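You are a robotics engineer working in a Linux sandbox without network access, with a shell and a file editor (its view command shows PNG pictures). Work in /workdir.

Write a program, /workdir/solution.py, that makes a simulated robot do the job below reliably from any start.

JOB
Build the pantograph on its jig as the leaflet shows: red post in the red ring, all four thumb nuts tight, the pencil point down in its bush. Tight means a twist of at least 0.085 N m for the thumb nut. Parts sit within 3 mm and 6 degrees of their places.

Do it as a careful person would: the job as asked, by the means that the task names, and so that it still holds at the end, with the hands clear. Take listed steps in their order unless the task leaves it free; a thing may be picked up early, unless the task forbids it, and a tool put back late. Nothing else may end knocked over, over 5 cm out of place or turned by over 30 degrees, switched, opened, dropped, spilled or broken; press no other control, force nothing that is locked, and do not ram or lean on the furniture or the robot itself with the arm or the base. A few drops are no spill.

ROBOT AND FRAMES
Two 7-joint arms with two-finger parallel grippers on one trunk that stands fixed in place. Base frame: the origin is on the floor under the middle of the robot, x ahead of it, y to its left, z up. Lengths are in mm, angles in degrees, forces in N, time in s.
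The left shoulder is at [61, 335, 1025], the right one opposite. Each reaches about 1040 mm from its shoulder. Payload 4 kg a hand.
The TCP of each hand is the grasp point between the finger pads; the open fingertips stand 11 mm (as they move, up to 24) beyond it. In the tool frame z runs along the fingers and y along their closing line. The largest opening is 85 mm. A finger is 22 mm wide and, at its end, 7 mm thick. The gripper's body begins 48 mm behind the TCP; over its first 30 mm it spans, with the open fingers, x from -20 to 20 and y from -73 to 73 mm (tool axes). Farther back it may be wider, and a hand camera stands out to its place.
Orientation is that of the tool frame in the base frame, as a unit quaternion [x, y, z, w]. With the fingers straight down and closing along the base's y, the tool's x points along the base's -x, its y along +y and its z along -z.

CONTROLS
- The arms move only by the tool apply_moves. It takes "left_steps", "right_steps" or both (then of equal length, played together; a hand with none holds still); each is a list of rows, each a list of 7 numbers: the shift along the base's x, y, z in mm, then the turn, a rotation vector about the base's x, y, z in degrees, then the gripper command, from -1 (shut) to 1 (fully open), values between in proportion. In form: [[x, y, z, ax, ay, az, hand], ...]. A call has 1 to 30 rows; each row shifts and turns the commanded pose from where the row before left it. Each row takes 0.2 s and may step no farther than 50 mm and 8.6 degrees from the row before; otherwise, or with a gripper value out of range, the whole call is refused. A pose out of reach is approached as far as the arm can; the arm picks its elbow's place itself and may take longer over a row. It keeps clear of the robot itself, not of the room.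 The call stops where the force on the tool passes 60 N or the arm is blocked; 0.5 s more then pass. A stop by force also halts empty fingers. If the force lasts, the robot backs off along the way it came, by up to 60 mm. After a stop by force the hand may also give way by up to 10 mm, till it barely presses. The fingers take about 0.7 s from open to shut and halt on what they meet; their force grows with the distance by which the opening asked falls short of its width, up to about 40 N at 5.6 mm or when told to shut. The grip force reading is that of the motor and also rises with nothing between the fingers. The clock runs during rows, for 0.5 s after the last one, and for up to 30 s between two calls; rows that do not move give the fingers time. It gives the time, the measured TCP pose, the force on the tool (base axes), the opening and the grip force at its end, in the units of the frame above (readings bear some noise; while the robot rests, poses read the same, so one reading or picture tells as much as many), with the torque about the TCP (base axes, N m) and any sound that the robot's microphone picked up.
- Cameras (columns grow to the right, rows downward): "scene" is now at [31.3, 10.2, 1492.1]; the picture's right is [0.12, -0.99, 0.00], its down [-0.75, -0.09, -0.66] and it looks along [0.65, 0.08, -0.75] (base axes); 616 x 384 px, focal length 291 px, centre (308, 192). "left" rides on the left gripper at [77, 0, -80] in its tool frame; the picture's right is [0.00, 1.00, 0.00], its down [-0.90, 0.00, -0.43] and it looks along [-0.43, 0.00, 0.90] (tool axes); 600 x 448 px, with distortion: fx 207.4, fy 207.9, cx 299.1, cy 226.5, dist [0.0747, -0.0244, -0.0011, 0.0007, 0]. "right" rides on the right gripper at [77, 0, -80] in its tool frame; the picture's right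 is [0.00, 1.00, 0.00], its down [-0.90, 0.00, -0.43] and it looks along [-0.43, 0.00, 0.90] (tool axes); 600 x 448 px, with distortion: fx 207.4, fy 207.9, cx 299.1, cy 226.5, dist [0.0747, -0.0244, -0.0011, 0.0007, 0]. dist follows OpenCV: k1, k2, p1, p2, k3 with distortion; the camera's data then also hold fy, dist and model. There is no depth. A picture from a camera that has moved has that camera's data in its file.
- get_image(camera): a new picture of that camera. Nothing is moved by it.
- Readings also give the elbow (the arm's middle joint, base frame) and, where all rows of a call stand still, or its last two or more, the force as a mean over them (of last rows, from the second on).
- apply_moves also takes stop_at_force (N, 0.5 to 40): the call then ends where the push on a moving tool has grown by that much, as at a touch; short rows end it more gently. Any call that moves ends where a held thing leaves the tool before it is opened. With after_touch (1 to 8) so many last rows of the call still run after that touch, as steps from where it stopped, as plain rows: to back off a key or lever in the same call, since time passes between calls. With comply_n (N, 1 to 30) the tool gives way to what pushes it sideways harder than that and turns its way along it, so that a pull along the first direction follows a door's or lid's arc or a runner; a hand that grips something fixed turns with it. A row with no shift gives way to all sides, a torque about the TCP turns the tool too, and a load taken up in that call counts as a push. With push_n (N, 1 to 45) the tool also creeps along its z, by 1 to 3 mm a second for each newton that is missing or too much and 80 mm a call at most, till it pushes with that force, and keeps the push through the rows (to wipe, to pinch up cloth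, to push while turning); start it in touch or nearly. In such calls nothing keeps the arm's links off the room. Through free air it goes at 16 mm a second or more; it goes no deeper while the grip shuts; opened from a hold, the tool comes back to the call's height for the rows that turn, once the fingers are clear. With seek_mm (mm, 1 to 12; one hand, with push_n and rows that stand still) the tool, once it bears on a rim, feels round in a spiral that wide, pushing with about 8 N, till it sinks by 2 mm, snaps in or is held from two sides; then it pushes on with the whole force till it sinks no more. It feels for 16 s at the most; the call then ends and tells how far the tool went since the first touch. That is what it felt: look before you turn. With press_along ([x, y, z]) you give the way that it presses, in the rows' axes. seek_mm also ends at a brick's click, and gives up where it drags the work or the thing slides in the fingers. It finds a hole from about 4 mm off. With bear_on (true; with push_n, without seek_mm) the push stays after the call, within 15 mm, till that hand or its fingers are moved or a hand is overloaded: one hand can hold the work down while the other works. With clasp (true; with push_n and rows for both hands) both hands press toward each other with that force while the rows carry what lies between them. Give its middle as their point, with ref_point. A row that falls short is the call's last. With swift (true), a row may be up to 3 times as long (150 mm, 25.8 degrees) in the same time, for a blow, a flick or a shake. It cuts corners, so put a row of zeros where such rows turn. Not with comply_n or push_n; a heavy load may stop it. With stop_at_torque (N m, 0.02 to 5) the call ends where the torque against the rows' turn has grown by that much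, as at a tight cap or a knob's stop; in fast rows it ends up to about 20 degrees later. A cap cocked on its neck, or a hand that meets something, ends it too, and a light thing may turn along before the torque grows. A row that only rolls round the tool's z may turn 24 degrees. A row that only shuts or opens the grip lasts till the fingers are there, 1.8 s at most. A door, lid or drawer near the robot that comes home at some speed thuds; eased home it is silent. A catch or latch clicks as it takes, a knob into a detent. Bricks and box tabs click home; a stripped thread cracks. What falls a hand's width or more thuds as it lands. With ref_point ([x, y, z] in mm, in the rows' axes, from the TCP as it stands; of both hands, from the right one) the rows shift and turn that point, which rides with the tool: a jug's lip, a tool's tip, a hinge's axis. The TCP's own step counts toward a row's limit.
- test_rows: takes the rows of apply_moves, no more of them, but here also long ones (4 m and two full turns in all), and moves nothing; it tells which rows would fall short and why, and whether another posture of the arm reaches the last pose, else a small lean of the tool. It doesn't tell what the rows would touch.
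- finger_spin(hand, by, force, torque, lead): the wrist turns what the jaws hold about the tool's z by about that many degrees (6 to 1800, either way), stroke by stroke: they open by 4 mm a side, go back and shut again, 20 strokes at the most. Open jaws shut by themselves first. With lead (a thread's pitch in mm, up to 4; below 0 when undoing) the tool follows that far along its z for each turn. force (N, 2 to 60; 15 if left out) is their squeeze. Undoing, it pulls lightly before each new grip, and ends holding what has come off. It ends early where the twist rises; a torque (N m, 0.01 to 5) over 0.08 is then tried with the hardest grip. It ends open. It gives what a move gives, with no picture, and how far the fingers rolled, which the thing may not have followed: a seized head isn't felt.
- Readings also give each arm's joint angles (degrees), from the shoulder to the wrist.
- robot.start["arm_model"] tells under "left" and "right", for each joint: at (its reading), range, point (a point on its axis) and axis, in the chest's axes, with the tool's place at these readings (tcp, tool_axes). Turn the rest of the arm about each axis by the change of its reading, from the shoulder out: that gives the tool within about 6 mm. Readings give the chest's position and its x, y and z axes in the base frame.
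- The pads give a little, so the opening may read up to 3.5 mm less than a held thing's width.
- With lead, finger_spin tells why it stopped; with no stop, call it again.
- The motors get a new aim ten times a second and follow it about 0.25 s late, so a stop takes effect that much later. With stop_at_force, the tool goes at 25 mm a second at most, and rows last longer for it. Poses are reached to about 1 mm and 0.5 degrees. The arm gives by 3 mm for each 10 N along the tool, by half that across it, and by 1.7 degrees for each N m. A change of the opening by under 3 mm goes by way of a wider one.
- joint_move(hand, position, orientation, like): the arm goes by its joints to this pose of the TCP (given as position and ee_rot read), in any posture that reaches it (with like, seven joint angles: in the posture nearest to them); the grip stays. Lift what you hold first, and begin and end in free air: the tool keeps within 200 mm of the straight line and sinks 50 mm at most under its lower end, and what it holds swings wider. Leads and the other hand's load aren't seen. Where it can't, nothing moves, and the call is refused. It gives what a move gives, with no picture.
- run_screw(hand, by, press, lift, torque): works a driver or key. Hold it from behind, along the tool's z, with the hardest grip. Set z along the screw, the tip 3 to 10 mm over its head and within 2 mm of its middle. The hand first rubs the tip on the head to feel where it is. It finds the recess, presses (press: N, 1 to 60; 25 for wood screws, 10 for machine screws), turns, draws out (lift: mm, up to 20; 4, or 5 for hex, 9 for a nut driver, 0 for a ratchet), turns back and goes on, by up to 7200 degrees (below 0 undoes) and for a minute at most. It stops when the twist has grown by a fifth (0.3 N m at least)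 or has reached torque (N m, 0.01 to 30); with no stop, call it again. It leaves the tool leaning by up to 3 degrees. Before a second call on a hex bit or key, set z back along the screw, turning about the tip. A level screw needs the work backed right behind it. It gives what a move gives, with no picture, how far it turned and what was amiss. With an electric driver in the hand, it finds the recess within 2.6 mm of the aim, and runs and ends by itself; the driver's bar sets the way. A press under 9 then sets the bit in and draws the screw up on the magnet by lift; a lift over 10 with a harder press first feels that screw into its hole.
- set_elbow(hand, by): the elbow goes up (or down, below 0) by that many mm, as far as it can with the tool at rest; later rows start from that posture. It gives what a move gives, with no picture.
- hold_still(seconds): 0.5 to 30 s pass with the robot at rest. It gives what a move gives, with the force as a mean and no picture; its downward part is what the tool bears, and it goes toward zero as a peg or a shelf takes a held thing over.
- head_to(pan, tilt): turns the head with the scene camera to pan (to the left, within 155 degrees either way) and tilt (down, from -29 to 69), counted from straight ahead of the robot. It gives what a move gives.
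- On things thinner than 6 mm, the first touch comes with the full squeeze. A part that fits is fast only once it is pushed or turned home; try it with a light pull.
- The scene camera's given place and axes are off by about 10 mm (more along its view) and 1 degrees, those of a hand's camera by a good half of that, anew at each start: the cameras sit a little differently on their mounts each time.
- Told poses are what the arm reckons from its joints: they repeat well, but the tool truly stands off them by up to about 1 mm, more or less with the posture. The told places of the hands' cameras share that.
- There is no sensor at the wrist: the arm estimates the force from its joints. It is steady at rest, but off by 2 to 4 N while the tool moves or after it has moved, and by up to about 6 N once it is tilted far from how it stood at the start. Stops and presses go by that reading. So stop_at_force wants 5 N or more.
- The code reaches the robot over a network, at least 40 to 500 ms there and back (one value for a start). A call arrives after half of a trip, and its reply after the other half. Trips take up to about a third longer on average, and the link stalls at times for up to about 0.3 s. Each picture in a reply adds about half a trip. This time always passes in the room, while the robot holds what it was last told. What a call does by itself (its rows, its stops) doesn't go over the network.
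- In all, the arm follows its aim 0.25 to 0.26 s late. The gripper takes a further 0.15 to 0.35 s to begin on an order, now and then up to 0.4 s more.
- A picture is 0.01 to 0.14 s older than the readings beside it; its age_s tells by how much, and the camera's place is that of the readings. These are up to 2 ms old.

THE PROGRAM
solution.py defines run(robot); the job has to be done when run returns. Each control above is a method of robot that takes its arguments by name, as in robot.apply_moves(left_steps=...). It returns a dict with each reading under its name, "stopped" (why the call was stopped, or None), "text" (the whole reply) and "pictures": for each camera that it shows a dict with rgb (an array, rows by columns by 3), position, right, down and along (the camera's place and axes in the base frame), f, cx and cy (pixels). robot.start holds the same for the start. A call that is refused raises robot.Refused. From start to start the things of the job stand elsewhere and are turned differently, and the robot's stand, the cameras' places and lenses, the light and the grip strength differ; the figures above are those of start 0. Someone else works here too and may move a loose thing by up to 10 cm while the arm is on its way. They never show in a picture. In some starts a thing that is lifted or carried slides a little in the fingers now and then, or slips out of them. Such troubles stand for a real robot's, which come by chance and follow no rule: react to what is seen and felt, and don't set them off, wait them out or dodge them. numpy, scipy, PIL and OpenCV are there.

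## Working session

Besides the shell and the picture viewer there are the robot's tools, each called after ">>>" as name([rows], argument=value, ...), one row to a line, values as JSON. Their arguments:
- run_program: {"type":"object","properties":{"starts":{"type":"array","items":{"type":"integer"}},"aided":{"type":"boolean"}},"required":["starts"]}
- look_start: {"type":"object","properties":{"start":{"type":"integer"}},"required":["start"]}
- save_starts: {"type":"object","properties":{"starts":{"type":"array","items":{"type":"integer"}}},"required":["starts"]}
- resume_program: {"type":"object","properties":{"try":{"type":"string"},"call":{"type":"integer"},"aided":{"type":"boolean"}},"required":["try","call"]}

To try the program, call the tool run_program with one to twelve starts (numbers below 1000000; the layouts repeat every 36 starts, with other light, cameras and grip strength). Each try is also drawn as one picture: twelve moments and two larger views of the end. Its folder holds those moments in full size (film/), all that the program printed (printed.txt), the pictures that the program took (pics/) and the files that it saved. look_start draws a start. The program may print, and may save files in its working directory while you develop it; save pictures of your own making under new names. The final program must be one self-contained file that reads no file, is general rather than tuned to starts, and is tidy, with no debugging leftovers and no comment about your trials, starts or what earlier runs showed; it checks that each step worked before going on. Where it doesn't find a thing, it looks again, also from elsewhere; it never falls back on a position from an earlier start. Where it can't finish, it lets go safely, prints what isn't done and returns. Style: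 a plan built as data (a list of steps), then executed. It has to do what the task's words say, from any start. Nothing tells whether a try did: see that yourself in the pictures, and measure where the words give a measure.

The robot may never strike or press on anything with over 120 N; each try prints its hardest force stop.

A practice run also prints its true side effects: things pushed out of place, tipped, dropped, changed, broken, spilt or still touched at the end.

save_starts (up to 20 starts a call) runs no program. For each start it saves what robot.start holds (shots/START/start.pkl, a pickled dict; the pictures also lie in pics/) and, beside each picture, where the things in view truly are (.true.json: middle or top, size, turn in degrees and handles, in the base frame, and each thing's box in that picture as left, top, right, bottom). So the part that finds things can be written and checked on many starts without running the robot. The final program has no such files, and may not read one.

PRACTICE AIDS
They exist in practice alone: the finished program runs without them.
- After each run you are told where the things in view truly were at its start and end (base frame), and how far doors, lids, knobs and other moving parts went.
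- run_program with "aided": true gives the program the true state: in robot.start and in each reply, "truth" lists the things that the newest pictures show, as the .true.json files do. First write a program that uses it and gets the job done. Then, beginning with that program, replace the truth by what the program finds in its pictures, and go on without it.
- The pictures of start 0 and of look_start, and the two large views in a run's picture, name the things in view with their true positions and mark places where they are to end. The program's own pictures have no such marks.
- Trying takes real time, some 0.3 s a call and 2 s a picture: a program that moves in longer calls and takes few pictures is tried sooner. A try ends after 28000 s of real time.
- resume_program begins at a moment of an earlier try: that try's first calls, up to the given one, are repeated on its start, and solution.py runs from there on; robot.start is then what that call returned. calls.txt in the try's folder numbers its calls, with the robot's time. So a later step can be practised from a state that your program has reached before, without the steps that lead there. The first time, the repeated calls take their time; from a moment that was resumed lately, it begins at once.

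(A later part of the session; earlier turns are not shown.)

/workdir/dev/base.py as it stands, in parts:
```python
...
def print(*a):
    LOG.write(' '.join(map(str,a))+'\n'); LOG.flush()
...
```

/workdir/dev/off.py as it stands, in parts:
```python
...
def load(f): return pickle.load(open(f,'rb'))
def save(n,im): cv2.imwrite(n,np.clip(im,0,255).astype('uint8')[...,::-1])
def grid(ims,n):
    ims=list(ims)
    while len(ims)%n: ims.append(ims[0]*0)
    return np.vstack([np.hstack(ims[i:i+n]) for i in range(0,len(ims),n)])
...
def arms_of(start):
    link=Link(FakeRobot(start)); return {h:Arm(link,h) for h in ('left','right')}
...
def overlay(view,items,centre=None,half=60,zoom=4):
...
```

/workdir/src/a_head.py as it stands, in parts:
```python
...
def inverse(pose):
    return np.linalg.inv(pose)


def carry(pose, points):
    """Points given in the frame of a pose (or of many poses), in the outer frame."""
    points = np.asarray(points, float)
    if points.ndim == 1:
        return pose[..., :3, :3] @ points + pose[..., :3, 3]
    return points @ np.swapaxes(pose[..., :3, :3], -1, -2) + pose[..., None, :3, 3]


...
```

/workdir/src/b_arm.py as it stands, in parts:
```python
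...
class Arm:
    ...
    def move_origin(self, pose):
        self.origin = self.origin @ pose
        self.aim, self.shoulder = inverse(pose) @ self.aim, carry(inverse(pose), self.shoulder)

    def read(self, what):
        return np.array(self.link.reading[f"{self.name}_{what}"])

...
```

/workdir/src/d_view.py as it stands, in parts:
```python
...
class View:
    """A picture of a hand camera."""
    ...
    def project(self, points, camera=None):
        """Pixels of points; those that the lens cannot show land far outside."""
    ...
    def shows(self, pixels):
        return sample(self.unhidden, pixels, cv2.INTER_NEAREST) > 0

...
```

>>> run_program(starts=[3,6,9,15,19,20,24,28], aided=true)

```text
start 3: the program ran to its end; ended at 114 s after 52 calls; force stops 0; side effects: none; picture: runs/014_start3/film.png
truly, at the start (base frame, mm): black post middle [677.0, -78.0, 752.0], turned 169.0 degrees; black post middle [738.0, -289.0, 758.0], turned -128.0 degrees; black post middle [686.0, -239.0, 758.0], turned 175.0 degrees; red tracer post middle [613.0, -292.0, 742.0], turned -171.0 degrees; plain long bar middle [696.0, 388.0, 752.0], turned -173.0 degrees; short bar middle [702.0, 342.0, 752.0], turned -173.0 degrees; short bar middle [708.0, 297.0, 752.0], turned -173.0 degrees; long bar with bush middle [698.0, 434.0, 759.0], turned -173.0 degrees; short yellow pencil middle [784.0, -145.0, 782.0], turned -96.0 degrees; thumb nut middle [589.0, -97.0, 761.0], turned -96.0 degrees; thumb nut middle [639.0, -103.0, 761.0], turned -96.0 degrees; thumb nut middle [689.0, -108.0, 761.0], turned -96.0 degrees; thumb nut middle [738.0, -113.0, 761.0], turned -96.0 degrees; bar rest middle [699.0, 365.0, 742.0], turned -83.0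 degrees; fittings board middle [686.0, -133.0, 748.0], turned -96.0 degrees
truly, at the end (base frame, mm): black post middle [677.0, -78.0, 752.0], turned 169.0 degrees; black post middle [738.0, -289.0, 758.0], turned -128.0 degrees; black post middle [686.0, -239.0, 758.0], turned 175.0 degrees; red tracer post middle [613.0, -292.0, 742.0], turned -171.0 degrees; plain long bar middle [696.0, 388.0, 752.0], turned -173.0 degrees; short bar middle [702.0, 342.0, 752.0], turned -173.0 degrees; short bar middle [708.0, 297.0, 752.0], turned -173.0 degrees; long bar with bush middle [698.0, 434.0, 759.0], turned -173.0 degrees; short yellow pencil middle [784.0, -145.0, 782.0], turned -96.0 degrees; thumb nut middle [589.0, -97.0, 761.0], turned -96.0 degrees; thumb nut middle [639.0, -103.0, 761.0], turned -96.0 degrees; thumb nut middle [689.0, -108.0, 761.0], turned -96.0 degrees; thumb nut middle [738.0, -113.0, 761.0], turned -96.0 degrees; fittings board middle [686.0, -133.0, 748.0], turned -96.0 degrees; leaflet middle [919.0, 106.0, 868.0], turned -90.0 degrees; bar rest middle [699.0, 365.0, 742.0], turned -83.0 degrees
real 115.08171033859253

start 6: the program ran to its end; ended at 97 s after 52 calls; force stops 0; side effects: none; picture: runs/014_start6/film.png
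truly, at the start (base frame, mm): black post middle [743.0, -437.0, 758.0], turned -3.0 degrees; black post middle [685.0, -353.0, 742.0], turned -86.0 degrees; black post middle [621.0, 117.0, 758.0], turned -54.0 degrees; red tracer post middle [699.0, -363.0, 746.0], turned -38.0 degrees; plain long bar middle [672.0, 242.0, 752.0], turned -164.0 degrees; short bar middle [685.0, 198.0, 752.0], turned -164.0 degrees; short bar middle [698.0, 154.0, 752.0], turned -164.0 degrees; long bar with bush middle [667.0, 289.0, 759.0], turned -164.0 degrees; short yellow pencil middle [793.0, -279.0, 782.0], turned -90.0 degrees; thumb nut middle [594.0, -252.0, 761.0], turned -90.0 degrees; thumb nut middle [644.0, -252.0, 761.0], turned -90.0 degrees; thumb nut middle [694.0, -252.0, 761.0], turned -90.0 degrees; thumb nut middle [744.0, -252.0, 761.0], turned -90.0 degrees; fittings board middle [694.0, -277.0, 748.0], turned -90.0 degrees
truly, at the end (base frame, mm): black post middle [743.0, -437.0, 758.0], turned -3.0 degrees; black post middle [685.0, -353.0, 742.0], turned -86.0 degrees; black post middle [621.0, 117.0, 758.0], turned -54.0 degrees; red tracer post middle [699.0, -363.0, 746.0], turned -38.0 degrees; plain long bar middle [672.0, 242.0, 752.0], turned -164.0 degrees; short bar middle [685.0, 198.0, 752.0], turned -164.0 degrees; short bar middle [698.0, 154.0, 752.0], turned -164.0 degrees; long bar with bush middle [667.0, 289.0, 759.0], turned -164.0 degrees; short yellow pencil middle [793.0, -279.0, 782.0], turned -90.0 degrees; thumb nut middle [594.0, -252.0, 761.0], turned -90.0 degrees; thumb nut middle [644.0, -252.0, 761.0], turned -90.0 degrees; thumb nut middle [694.0, -252.0, 761.0], turned -90.0 degrees; thumb nut middle [744.0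, -252.0, 761.0], turned -90.0 degrees; fittings board middle [694.0, -277.0, 748.0], turned -90.0 degrees; leaflet middle [919.0, -35.0, 868.0], turned -90.0 degrees; bar rest middle [679.0, 220.0, 742.0], turned -74.0 degrees
real 96.17596244812012

start 9: the program ran to its end; ended at 88 s after 52 calls; force stops 0; side effects: none; picture: runs/014_start9/film.png
truly, at the start (base frame, mm): black post middle [568.0, -221.0, 758.0], turned 25.0 degrees; black post middle [697.0, -240.0, 758.0], turned -137.0 degrees; black post middle [654.0, -259.0, 758.0], turned -58.0 degrees; red tracer post middle [682.0, -70.0, 749.0], turned 64.0 degrees; plain long bar middle [685.0, 373.0, 752.0], turned 163.0 degrees; short bar middle [671.0, 329.0, 752.0], turned 163.0 degrees; short bar middle [658.0, 285.0, 752.0], turned 163.0 degrees; long bar with bush middle [706.0, 414.0, 759.0], turned 163.0 degrees; short yellow pencil middle [793.0, -138.0, 782.0], turned -90.0 degrees; thumb nut middle [594.0, -111.0, 761.0], turned -90.0 degrees; thumb nut middle [644.0, -111.0, 761.0], turned -90.0 degrees; thumb nut middle [694.0, -111.0, 761.0], turned -90.0 degrees; thumb nut middle [744.0, -111.0, 761.0], turned -90.0 degrees; bar rest middle [678.0, 351.0, 742.0], turned -107.0 degrees; fittings board middle [694.0, -136.0, 748.0], turned -90.0 degrees
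truly, at the end (base frame, mm): black post middle [568.0, -221.0, 758.0], turned 25.0 degrees; black post middle [697.0, -240.0, 758.0], turned -137.0 degrees; black post middle [654.0, -259.0, 758.0], turned -58.0 degrees; red tracer post middle [682.0, -70.0, 749.0], turned 64.0 degrees; plain long bar middle [685.0, 373.0, 752.0], turned 163.0 degrees; short bar middle [671.0, 329.0, 752.0], turned 163.0 degrees; short bar middle [658.0, 285.0, 752.0], turned 163.0 degrees; long bar with bush middle [706.0, 414.0, 759.0], turned 163.0 degrees; short yellow pencil middle [793.0, -138.0, 782.0], turned -90.0 degrees; thumb nut middle [594.0, -111.0, 761.0], turned -90.0 degrees; thumb nut middle [644.0, -111.0, 761.0], turned -90.0 degrees; thumb nut middle [694.0, -111.0, 761.0], turned -90.0 degrees; thumb nut middle [744.0, -111.0, 761.0], turned -90.0 degrees; fittings board middle [694.0, -136.0, 748.0], turned -90.0 degrees; leaflet middle [919.0, 106.0, 868.0], turned -90.0 degrees; bar rest middle [678.0, 351.0, 742.0], turned -107.0 degrees
real 95.19321274757385

start 15: the program ran to its end; ended at 106 s after 52 calls; force stops 0; side effects: none; picture: runs/014_start15/film.png
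truly, at the start (base frame, mm): black post middle [616.0, -215.0, 742.0], turned 33.0 degrees; black post middle [722.0, -254.0, 758.0], turned 107.0 degrees; black post middle [532.0, -26.0, 758.0], turned -136.0 degrees; red tracer post middle [569.0, -228.0, 742.0], turned -2.0 degrees; plain long bar middle [649.0, 375.0, 752.0], turned -180.0 degrees; short bar middle [649.0, 329.0, 752.0], turned -180.0 degrees; short bar middle [649.0, 283.0, 752.0], turned -180.0 degrees; long bar with bush middle [613.0, 493.0, 745.0], turned 45.0 degrees; short yellow pencil middle [758.0, -102.0, 782.0], turned -90.0 degrees; thumb nut middle [559.0, -75.0, 761.0], turned -90.0 degrees; thumb nut middle [609.0, -75.0, 761.0], turned -90.0 degrees; thumb nut middle [659.0, -75.0, 761.0], turned -90.0 degrees; thumb nut middle [709.0, -75.0, 761.0], turned -90.0 degrees; fittings board middle [659.0, -100.0, 748.0], turned -90.0 degrees
truly, at the end (base frame, mm): black post middle [616.0, -215.0, 742.0], turned 33.0 degrees; black post middle [722.0, -254.0, 758.0], turned 107.0 degrees; black post middle [532.0, -26.0, 758.0], turned -136.0 degrees; red tracer post middle [569.0, -228.0, 742.0], turned -2.0 degrees; plain long bar middle [649.0, 375.0, 752.0], turned -180.0 degrees; short bar middle [649.0, 329.0, 752.0], turned -180.0 degrees; short bar middle [649.0, 283.0, 752.0], turned -180.0 degrees; long bar with bush middle [613.0, 493.0, 745.0], turned 45.0 degrees; short yellow pencil middle [758.0, -102.0, 782.0], turned -90.0 degrees; thumb nut middle [559.0, -75.0, 761.0], turned -90.0 degrees; thumb nut middle [609.0, -75.0, 761.0], turned -90.0 degrees; thumb nut middle [659.0, -75.0, 761.0], turned -90.0 degrees; thumb nut middle [709.0, -75.0, 761.0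], turned -90.0 degrees; fittings board middle [659.0, -100.0, 748.0], turned -90.0 degrees; leaflet middle [884.0, 142.0, 868.0], turned -90.0 degrees; bar rest middle [649.0, 352.0, 742.0], turned -90.0 degrees
real 106.11483097076416

start 19: the program ran to its end; ended at 91 s after 52 calls; force stops 0; side effects: none; picture: runs/014_start19/film.png
truly, at the start (base frame, mm): black post middle [575.0, -88.0, 758.0], turned 30.0 degrees; black post middle [594.0, -260.0, 742.0], turned 114.0 degrees; black post middle [574.0, -279.0, 758.0], turned 102.0 degrees; red tracer post middle [552.0, -226.0, 742.0], turned 86.0 degrees; plain long bar middle [681.0, 384.0, 752.0], turned -158.0 degrees; short bar middle [698.0, 341.0, 752.0], turned -158.0 degrees; short bar middle [715.0, 299.0, 752.0], turned -158.0 degrees; long bar with bush middle [671.0, 430.0, 759.0], turned -158.0 degrees; short yellow pencil middle [813.0, -181.0, 782.0], turned -101.0 degrees; thumb nut middle [623.0, -117.0, 761.0], turned -101.0 degrees; thumb nut middle [672.0, -126.0, 761.0], turned -101.0 degrees; thumb nut middle [721.0, -136.0, 761.0], turned -101.0 degrees; thumb nut middle [770.0, -145.0, 761.0], turned -101.0 degrees; bar rest middle [689.0, 363.0, 742.0], turned -68.0 degrees; leaflet middle [919.0, 106.0, 868.0], turned -90.0 degrees
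truly, at the end (base frame, mm): black post middle [575.0, -88.0, 758.0], turned 30.0 degrees; black post middle [594.0, -260.0, 742.0], turned 114.0 degrees; black post middle [574.0, -279.0, 758.0], turned 102.0 degrees; red tracer post middle [552.0, -226.0, 742.0], turned 86.0 degrees; plain long bar middle [681.0, 384.0, 752.0], turned -158.0 degrees; short bar middle [698.0, 341.0, 752.0], turned -158.0 degrees; short bar middle [715.0, 299.0, 752.0], turned -158.0 degrees; long bar with bush middle [671.0, 430.0, 759.0], turned -158.0 degrees; short yellow pencil middle [813.0, -181.0, 782.0], turned -101.0 degrees; thumb nut middle [623.0, -117.0, 761.0], turned -101.0 degrees; thumb nut middle [672.0, -126.0, 761.0], turned -101.0 degrees; thumb nut middle [721.0, -136.0, 761.0], turned -101.0 degrees; thumb nut middle [770.0, -145.0, 761.0], turned -101.0 degrees; fittings board middle [716.0, -160.0, 748.0], turned -101.0 degrees; leaflet middle [919.0, 106.0, 868.0], turned -90.0 degrees; bar rest middle [689.0, 363.0, 742.0], turned -68.0 degrees
real 96.69304347038269

start 20: the program ran to its end; ended at 108 s after 52 calls; force stops 0; side effects: none; picture: runs/014_start20/film.png
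truly, at the start (base frame, mm): black post middle [513.0, -131.0, 742.0], turned 130.0 degrees; black post middle [784.0, -256.0, 758.0], turned 134.0 degrees; black post middle [523.0, -186.0, 758.0], turned 82.0 degrees; red tracer post middle [722.0, -285.0, 742.0], turned -84.0 degrees; plain long bar middle [659.0, 340.0, 752.0], turned -172.0 degrees; short bar middle [666.0, 295.0, 752.0], turned -172.0 degrees; short bar middle [672.0, 249.0, 752.0], turned -172.0 degrees; long bar with bush middle [661.0, 387.0, 759.0], turned -172.0 degrees; short yellow pencil middle [758.0, -173.0, 782.0], turned -90.0 degrees; thumb nut middle [559.0, -146.0, 761.0], turned -90.0 degrees; thumb nut middle [609.0, -146.0, 761.0], turned -90.0 degrees; thumb nut middle [659.0, -146.0, 761.0], turned -90.0 degrees; thumb nut middle [709.0, -146.0, 761.0], turned -90.0 degrees; bar rest middle [662.0, 318.0, 742.0], turned -82.0 degrees; fittings board middle [659.0, -171.0, 748.0], turned -90.0 degrees; leaflet middle [884.0, 71.0, 868.0], turned -90.0 degrees
truly, at the end (base frame, mm): black post middle [513.0, -131.0, 742.0], turned 130.0 degrees; black post middle [784.0, -256.0, 758.0], turned 134.0 degrees; black post middle [523.0, -186.0, 758.0], turned 82.0 degrees; red tracer post middle [722.0, -285.0, 742.0], turned -84.0 degrees; plain long bar middle [659.0, 340.0, 752.0], turned -172.0 degrees; short bar middle [666.0, 295.0, 752.0], turned -172.0 degrees; short bar middle [672.0, 249.0, 752.0], turned -172.0 degrees; long bar with bush middle [661.0, 387.0, 759.0], turned -172.0 degrees; short yellow pencil middle [758.0, -173.0, 782.0], turned -90.0 degrees; thumb nut middle [559.0, -146.0, 761.0], turned -90.0 degrees; thumb nut middle [609.0, -146.0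, 761.0], turned -90.0 degrees; thumb nut middle [659.0, -146.0, 761.0], turned -90.0 degrees; thumb nut middle [709.0, -146.0, 761.0], turned -90.0 degrees; fittings board middle [659.0, -171.0, 748.0], turned -90.0 degrees; leaflet middle [884.0, 71.0, 868.0], turned -90.0 degrees; bar rest middle [662.0, 318.0, 742.0], turned -82.0 degrees
real 101.51340341567993

start 24: the program ran to its end; ended at 96 s after 52 calls; force stops 0; side effects: none; picture: runs/014_start24/film.png
truly, at the start (base frame, mm): black post middle [592.0, -176.0, 758.0], turned 108.0 degrees; black post middle [838.0, -333.0, 758.0], turned -3.0 degrees; black post middle [666.0, -389.0, 758.0], turned -162.0 degrees; red tracer post middle [626.0, -347.0, 742.0], turned -71.0 degrees; plain long bar middle [727.0, 266.0, 752.0], turned 172.0 degrees; short bar middle [721.0, 220.0, 752.0], turned 172.0 degrees; short bar middle [715.0, 175.0, 752.0], turned 172.0 degrees; long bar with bush middle [741.0, 310.0, 759.0], turned 172.0 degrees; short yellow pencil middle [829.0, -244.0, 782.0], turned -90.0 degrees; thumb nut middle [630.0, -217.0, 761.0], turned -90.0 degrees; thumb nut middle [680.0, -217.0, 761.0], turned -90.0 degrees; thumb nut middle [730.0, -217.0, 761.0], turned -90.0 degrees; thumb nut middle [780.0, -217.0, 761.0], turned -90.0 degrees; fittings board middle [730.0, -242.0, 748.0], turned -90.0 degrees
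truly, at the end (base frame, mm): black post middle [592.0, -176.0, 758.0], turned 108.0 degrees; black post middle [838.0, -333.0, 758.0], turned -3.0 degrees; red tracer post middle [626.0, -347.0, 742.0], turned -71.0 degrees; plain long bar middle [727.0, 266.0, 752.0], turned 172.0 degrees; short bar middle [721.0, 220.0, 752.0], turned 172.0 degrees; short bar middle [715.0, 175.0, 752.0], turned 172.0 degrees; long bar with bush middle [741.0, 310.0, 759.0], turned 172.0 degrees; short yellow pencil middle [829.0, -244.0, 782.0], turned -90.0 degrees; thumb nut middle [630.0, -217.0, 761.0], turned -90.0 degrees; thumb nut middle [680.0, -217.0, 761.0], turned -90.0 degrees; thumb nut middle [730.0, -217.0, 761.0], turned -90.0 degrees; thumb nut middle [780.0, -217.0, 761.0], turned -90.0 degrees; fittings board middle [730.0, -242.0, 748.0], turned -90.0 degrees; leaflet middle [954.0, 0.0, 868.0], turned -90.0 degrees; bar rest middle [724.0, 243.0, 742.0], turned -98.0 degrees
real 99.27247714996338

start 28: the program ran to its end; ended at 87 s after 52 calls; force stops 0; side effects: none; picture: runs/014_start28/film.png
truly, at the start (base frame, mm): black post middle [536.0, 35.0, 742.0], turned -13.0 degrees; black post middle [749.0, -223.0, 758.0], turned -155.0 degrees; black post middle [631.0, -294.0, 758.0], turned -41.0 degrees; red tracer post middle [558.0, -239.0, 742.0], turned 46.0 degrees; plain long bar middle [684.0, 339.0, 752.0], turned -180.0 degrees; short bar middle [684.0, 293.0, 752.0], turned -180.0 degrees; short bar middle [684.0, 247.0, 752.0], turned -180.0 degrees; long bar with bush middle [729.0, 473.0, 745.0], turned 135.0 degrees; short yellow pencil middle [793.0, -138.0, 782.0], turned -90.0 degrees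; thumb nut middle [594.0, -111.0, 761.0], turned -90.0 degrees; thumb nut middle [644.0, -111.0, 761.0], turned -90.0 degrees; thumb nut middle [694.0, -111.0, 761.0], turned -90.0 degrees; thumb nut middle [744.0, -111.0, 761.0], turned -90.0 degrees; bar rest middle [684.0, 316.0, 742.0], turned -90.0 degrees
truly, at the end (base frame, mm): black post middle [536.0, 35.0, 742.0], turned -13.0 degrees; black post middle [749.0, -223.0, 758.0], turned -155.0 degrees; black post middle [631.0, -294.0, 758.0], turned -41.0 degrees; red tracer post middle [558.0, -239.0, 742.0], turned 46.0 degrees; plain long bar middle [684.0, 339.0, 752.0], turned -180.0 degrees; short bar middle [684.0, 293.0, 752.0], turned -180.0 degrees; short bar middle [684.0, 247.0, 752.0], turned -180.0 degrees; long bar with bush middle [729.0, 473.0, 745.0], turned 135.0 degrees; short yellow pencil middle [793.0, -138.0, 782.0], turned -90.0 degrees; thumb nut middle [594.0, -111.0, 761.0], turned -90.0 degrees; thumb nut middle [644.0, -111.0, 761.0], turned -90.0 degrees; thumb nut middle [694.0, -111.0, 761.0], turned -90.0 degrees; thumb nut middle [744.0, -111.0, 761.0], turned -90.0 degrees; fittings board middle [694.0, -136.0, 748.0], turned -90.0 degrees; leaflet middle [919.0, 106.0, 868.0], turned -90.0 degrees; bar rest middle [684.0, 316.0, 742.0], turned -90.0 degrees
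real 88.36536979675293
```

```bash
cd /workdir; ls runs; grep -h -E 'CAL|Trouble' runs/01[4-9]*/log.txt runs/02*/log.txt | cut -c1-200; ls -l --time-style=full-iso runs/0{14,15,16,17,18,19,20,21}*/rec.pkl | cut -c30-
```

```text
002_start1
004_start0
005_start0
006_start0
007_start0
008_start0
009_start0
010_start0
011_start0
012_start0
013_start0
014_start15
014_start19
014_start20
014_start24
014_start28
014_start3
014_start6
014_start9
CAL left [563.43 107.12 752.8 ] 0.06845002097970827 [ 4.32  3.5  13.6 ] [-0.43  0.19 -0.05]
CAL right [564.12 106.28 752.99] -0.07944791526476395 [ 1.98 -5.71  6.04] [-0.67  0.48 -0.  ]
CAL left [599.17  71.45 753.28] 0.2658118160601336 [-0.57  0.35 -0.83] [-0.43  0.49 -0.3 ]
CAL right [599.81  71.45 753.6 ] 0.09294621565718603 [-1.69  3.42 17.86] [ 0.47 -0.06  0.33]
CAL left [565.01  36.24 753.18] 0.08136030069501593 [ 5.47 -2.23  0.42] [0.02 0.09 0.32]
CAL right [564.1   36.42 752.89] -0.08617189618327407 [2.41 0.36 7.11] [ 0.19 -0.5   0.49]
CAL left [635.01 -35.16 752.8 ] -0.06990441533991201 [ 1.26 -0.06  5.68] [-0.79 -0.14 -0.7 ]
CAL right [635.   -34.72 753.08] -0.0761243960422293 [-6.8  -5.48 10.96] [ 0.11 -0.06  0.62]
CAL left [600.4   71.53 752.89] 0.29728012641864565 [-5.1   2.08 -4.22] [ 0.53 -0.02 -0.14]
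CAL right [599.78  71.51 753.  ] 0.012611315210153467 [ 2.66 -2.72 -0.97] [-0.22 -0.41 -0.86]
CAL left [599.26  71.3  752.9 ] 0.3618515224400505 [ 3.12 -1.32  3.87] [-0.1  -0.06 -0.18]
CAL right [600.25  71.74 753.31] 0.06061122534259578 [ -1.17   1.64 -10.87] [ 0.    0.15 -0.61]
CAL left [600.51 -70.28 753.61] 0.14487059963718513 [-0.37  2.09  0.86] [-0.1   0.26 -0.27]
CAL right [599.18 -70.2  753.21] -0.04288744329108957 [ 2.11 -1.46  0.68] [ 0.09  0.16 -0.4 ]
CAL left [599.78  71.04 752.5 ] 0.1478171802049589 [-4.96 -3.67 12.39] [ 0.37  0.24 -0.23]
CAL right [599.78  72.47 752.87] -0.10957525584257684 [ 0.6  -4.57 -1.53] [-0.56  0.28 -0.18]
761 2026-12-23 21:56:24.890029925 +0000 runs/014_start15/rec.pkl
781 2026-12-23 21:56:39.074061714 +0000 runs/014_start19/rec.pkl
165 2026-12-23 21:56:44.314838542 +0000 runs/014_start20/rec.pkl
419 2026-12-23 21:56:18.179360434 +0000 runs/014_start24/rec.pkl
309 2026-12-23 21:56:29.696306659 +0000 runs/014_start28/rec.pkl
115 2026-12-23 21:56:33.784008577 +0000 runs/014_start3/rec.pkl
584 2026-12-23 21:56:35.589311202 +0000 runs/014_start6/rec.pkl
418 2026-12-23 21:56:13.345151456 +0000 runs/014_start9/rec.pklgrep: runs/02*/log.txt: No such file or directory
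ls: cannot access 'runs/015*/rec.pkl': No such file or directory
ls: cannot access 'runs/016*/rec.pkl': No such file or directory
ls: cannot access 'runs/017*/rec.pkl': No such file or directory
ls: cannot access 'runs/018*/rec.pkl': No such file or directory
ls: cannot access 'runs/019*/rec.pkl': No such file or directory
ls: cannot access 'runs/020*/rec.pkl': No such file or directory
ls: cannot access 'runs/021*/rec.pkl': No such file or directory
```

```bash
cd /workdir && cat >> dev/off.py <<'E'
def load_run(d):
    """arms, list of (call number, View, truth)"""
    r=load(f'{d}/rec.pkl'); A=arms_of(r['start']); out=[]
    for h,(o,c,*w) in (r.get('extra') or {}).items():
        A[h].move_origin(o); A[h].camera_error=c
        if w: A[h].white=w[0]
    for n,(k,kw,L) in enumerate(r['rec'],1):
        if 'left_position' in L: A['left'].link.reading=L
        elif k=='get_image':
            h=kw['camera']; p=dict(L['pictures'][h]); p['rgb']=cv2.imread(f'{d}/p{n:04d}_{h}.png')[...,::-1].copy()
            v=View(A[h],p); v.n=n; v.truth=L.get('truth'); v.tool=A[h].pose; out.append(v)
    return A,out
E
cat > dev/t8.py <<'E'
exec(open('/workdir/dev/off.py').read())
ims=[]
for s,ks in ((3,(9,17,20)),(6,(9,18,19)),(9,(8,17,20)),(28,(9,16,18))):
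    A,V=load_run(f'runs/014_start{s}'); ims+=[V[k].picture['rgb'] for k in ks]
print(len(V))
save('m.png',grid(ims,3))
E
python3 dev/t8.py
```

```text
21
```

View /workdir/m.png

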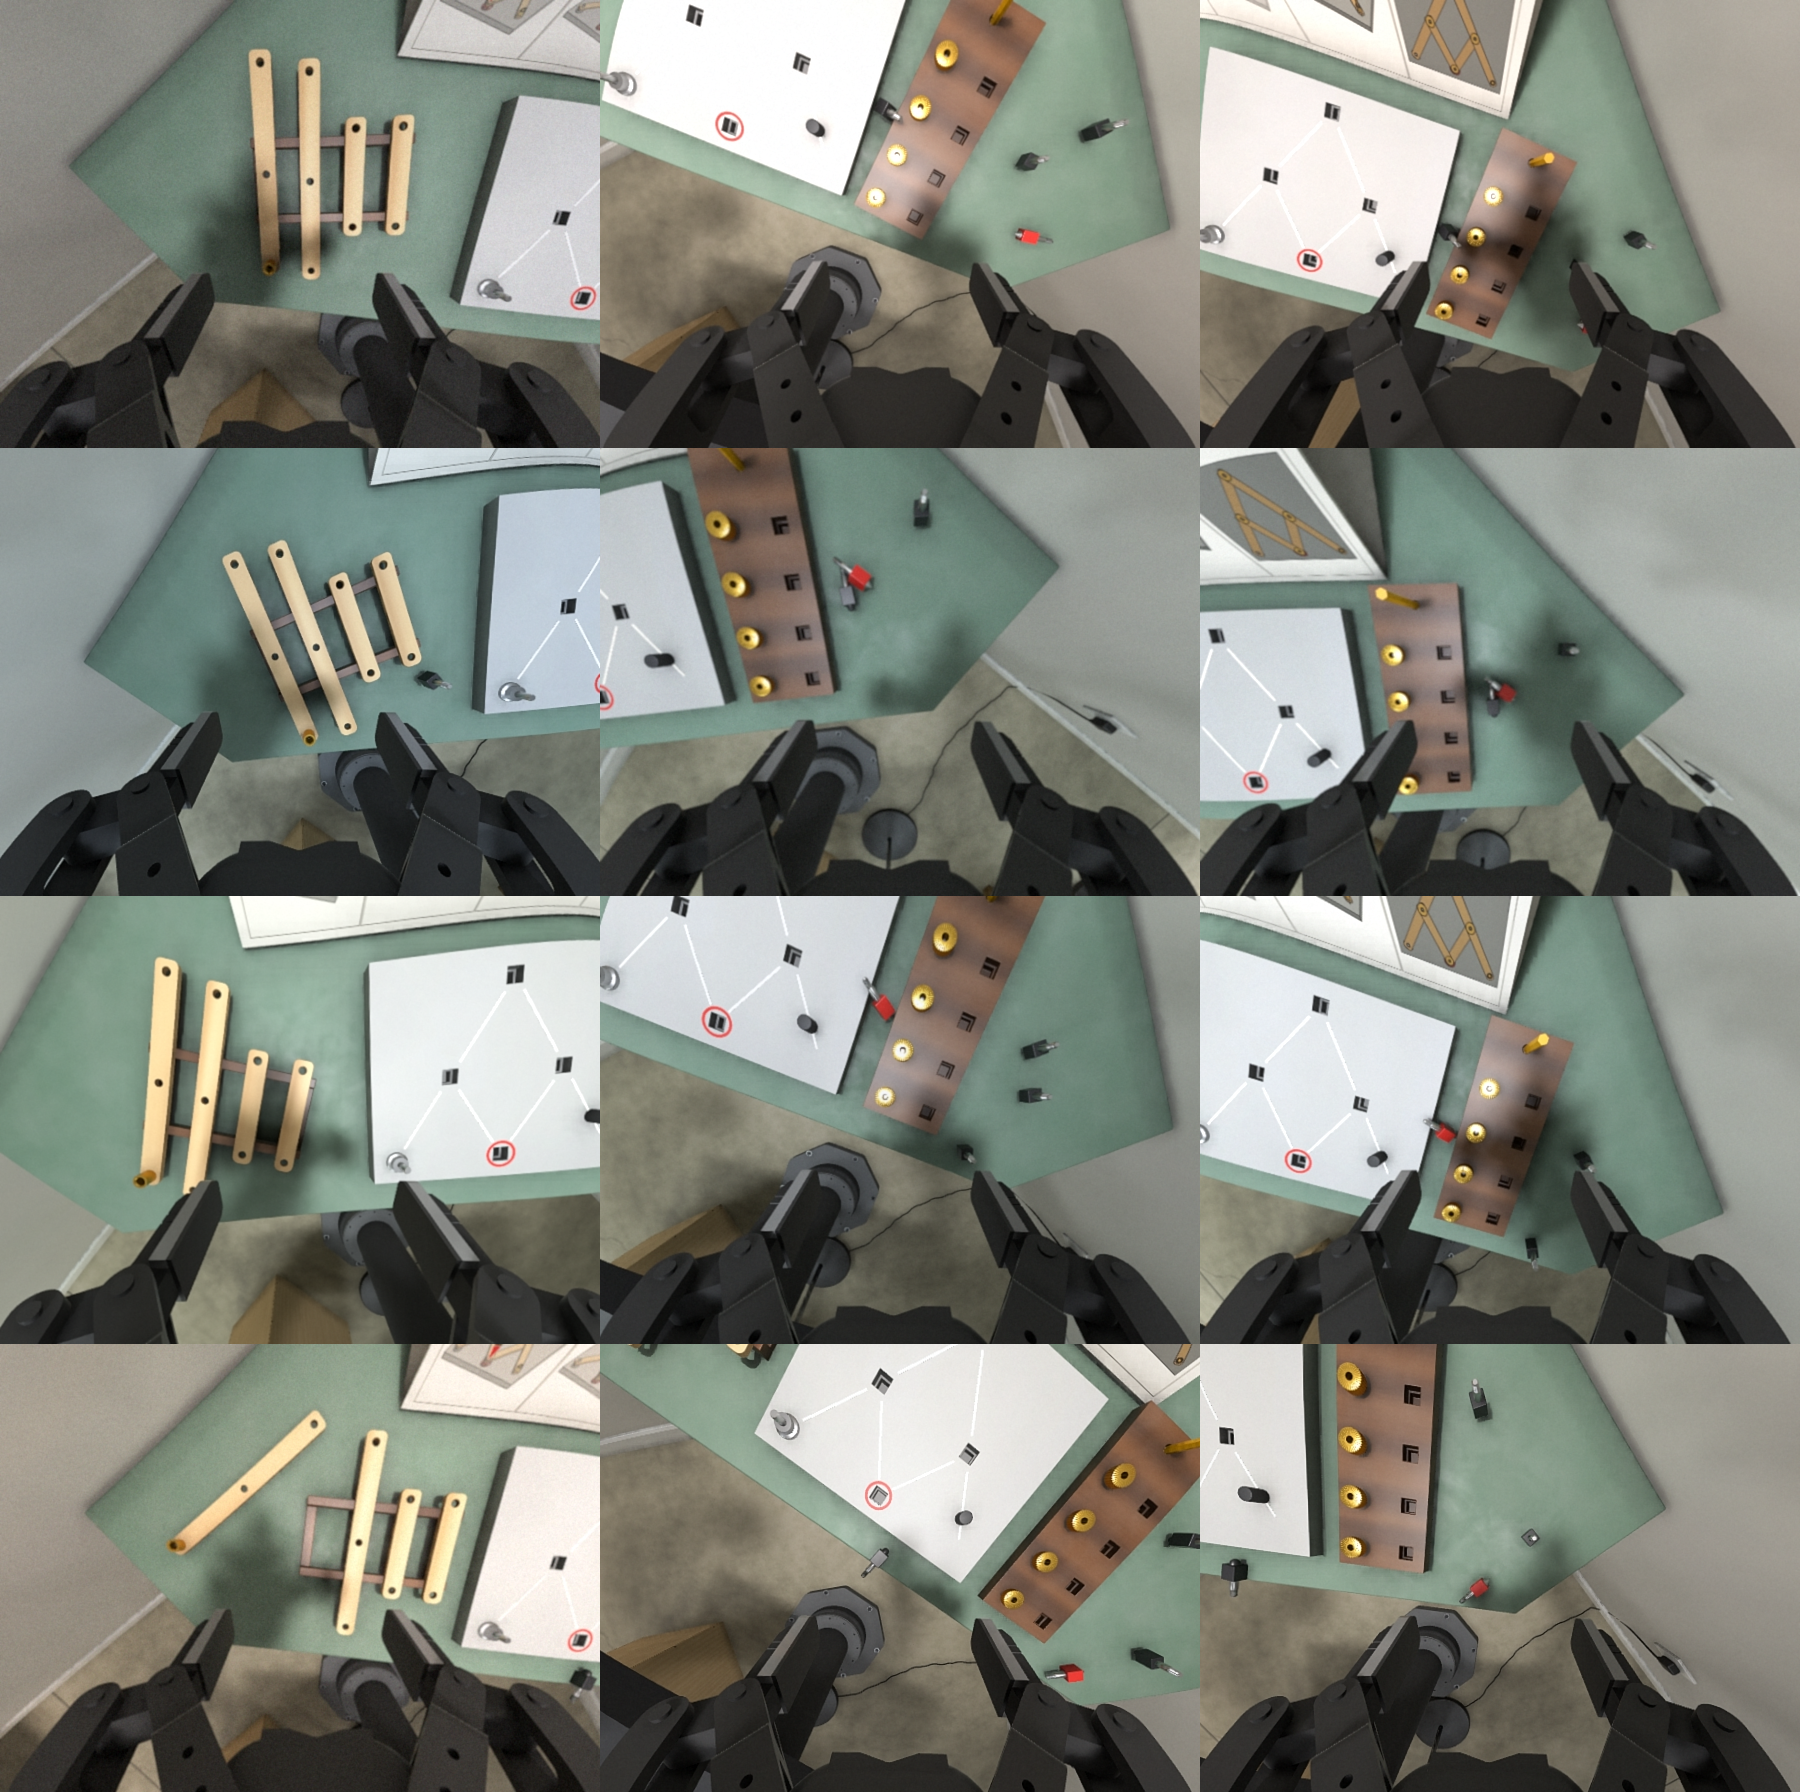

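```bash
cd /workdir && cat > dev/t8.py <<'E'
exec(open('/workdir/dev/off.py').read())
rows=[]
for s in (3,6,9,19,28):
    A,V=load_run(f'runs/014_start{s}')
    T={tuple(t['centre']):t for v in V for t in v.truth if 'post' in t['name']}
    a=[];b=[]
    for c,t in list(T.items())[:4]:
        best=sorted([(np.linalg.norm(v.told[:3,3]-c),i) for i,v in enumerate(V) if i and v.shows(v.project(carry(inverse(v.arm.origin),np.array([c])+[[0,0,0],[15,0,0],[-15,0,0]]))).all()])
        for _,i in (best[0],best[2%len(best)]):
            v=V[i]; p=carry(inverse(v.arm.origin),np.array(c))
            a.append(overlay(v,[],p,28,4))
            im=v.picture['rgb']; d=im.astype(float)-cv2.medianBlur(im,51); l=d.mean(2,keepdims=True); e=np.sqrt(((d-l)**2).sum(2)*9+l[...,0]**2)
            keep=v.picture; v.picture=dict(keep,rgb=np.repeat(np.clip(e*2.5,0,255).astype('uint8')[...,None],3,2)); b.append(overlay(v,[],p,28,4)); v.picture=keep
    rows+=[np.hstack(a),np.hstack(b)] if s in(3,6,19) else [np.hstack(a)]
save('m.png',np.vstack(rows))
E
python3 dev/t8.py
```

```text
(no output)
```

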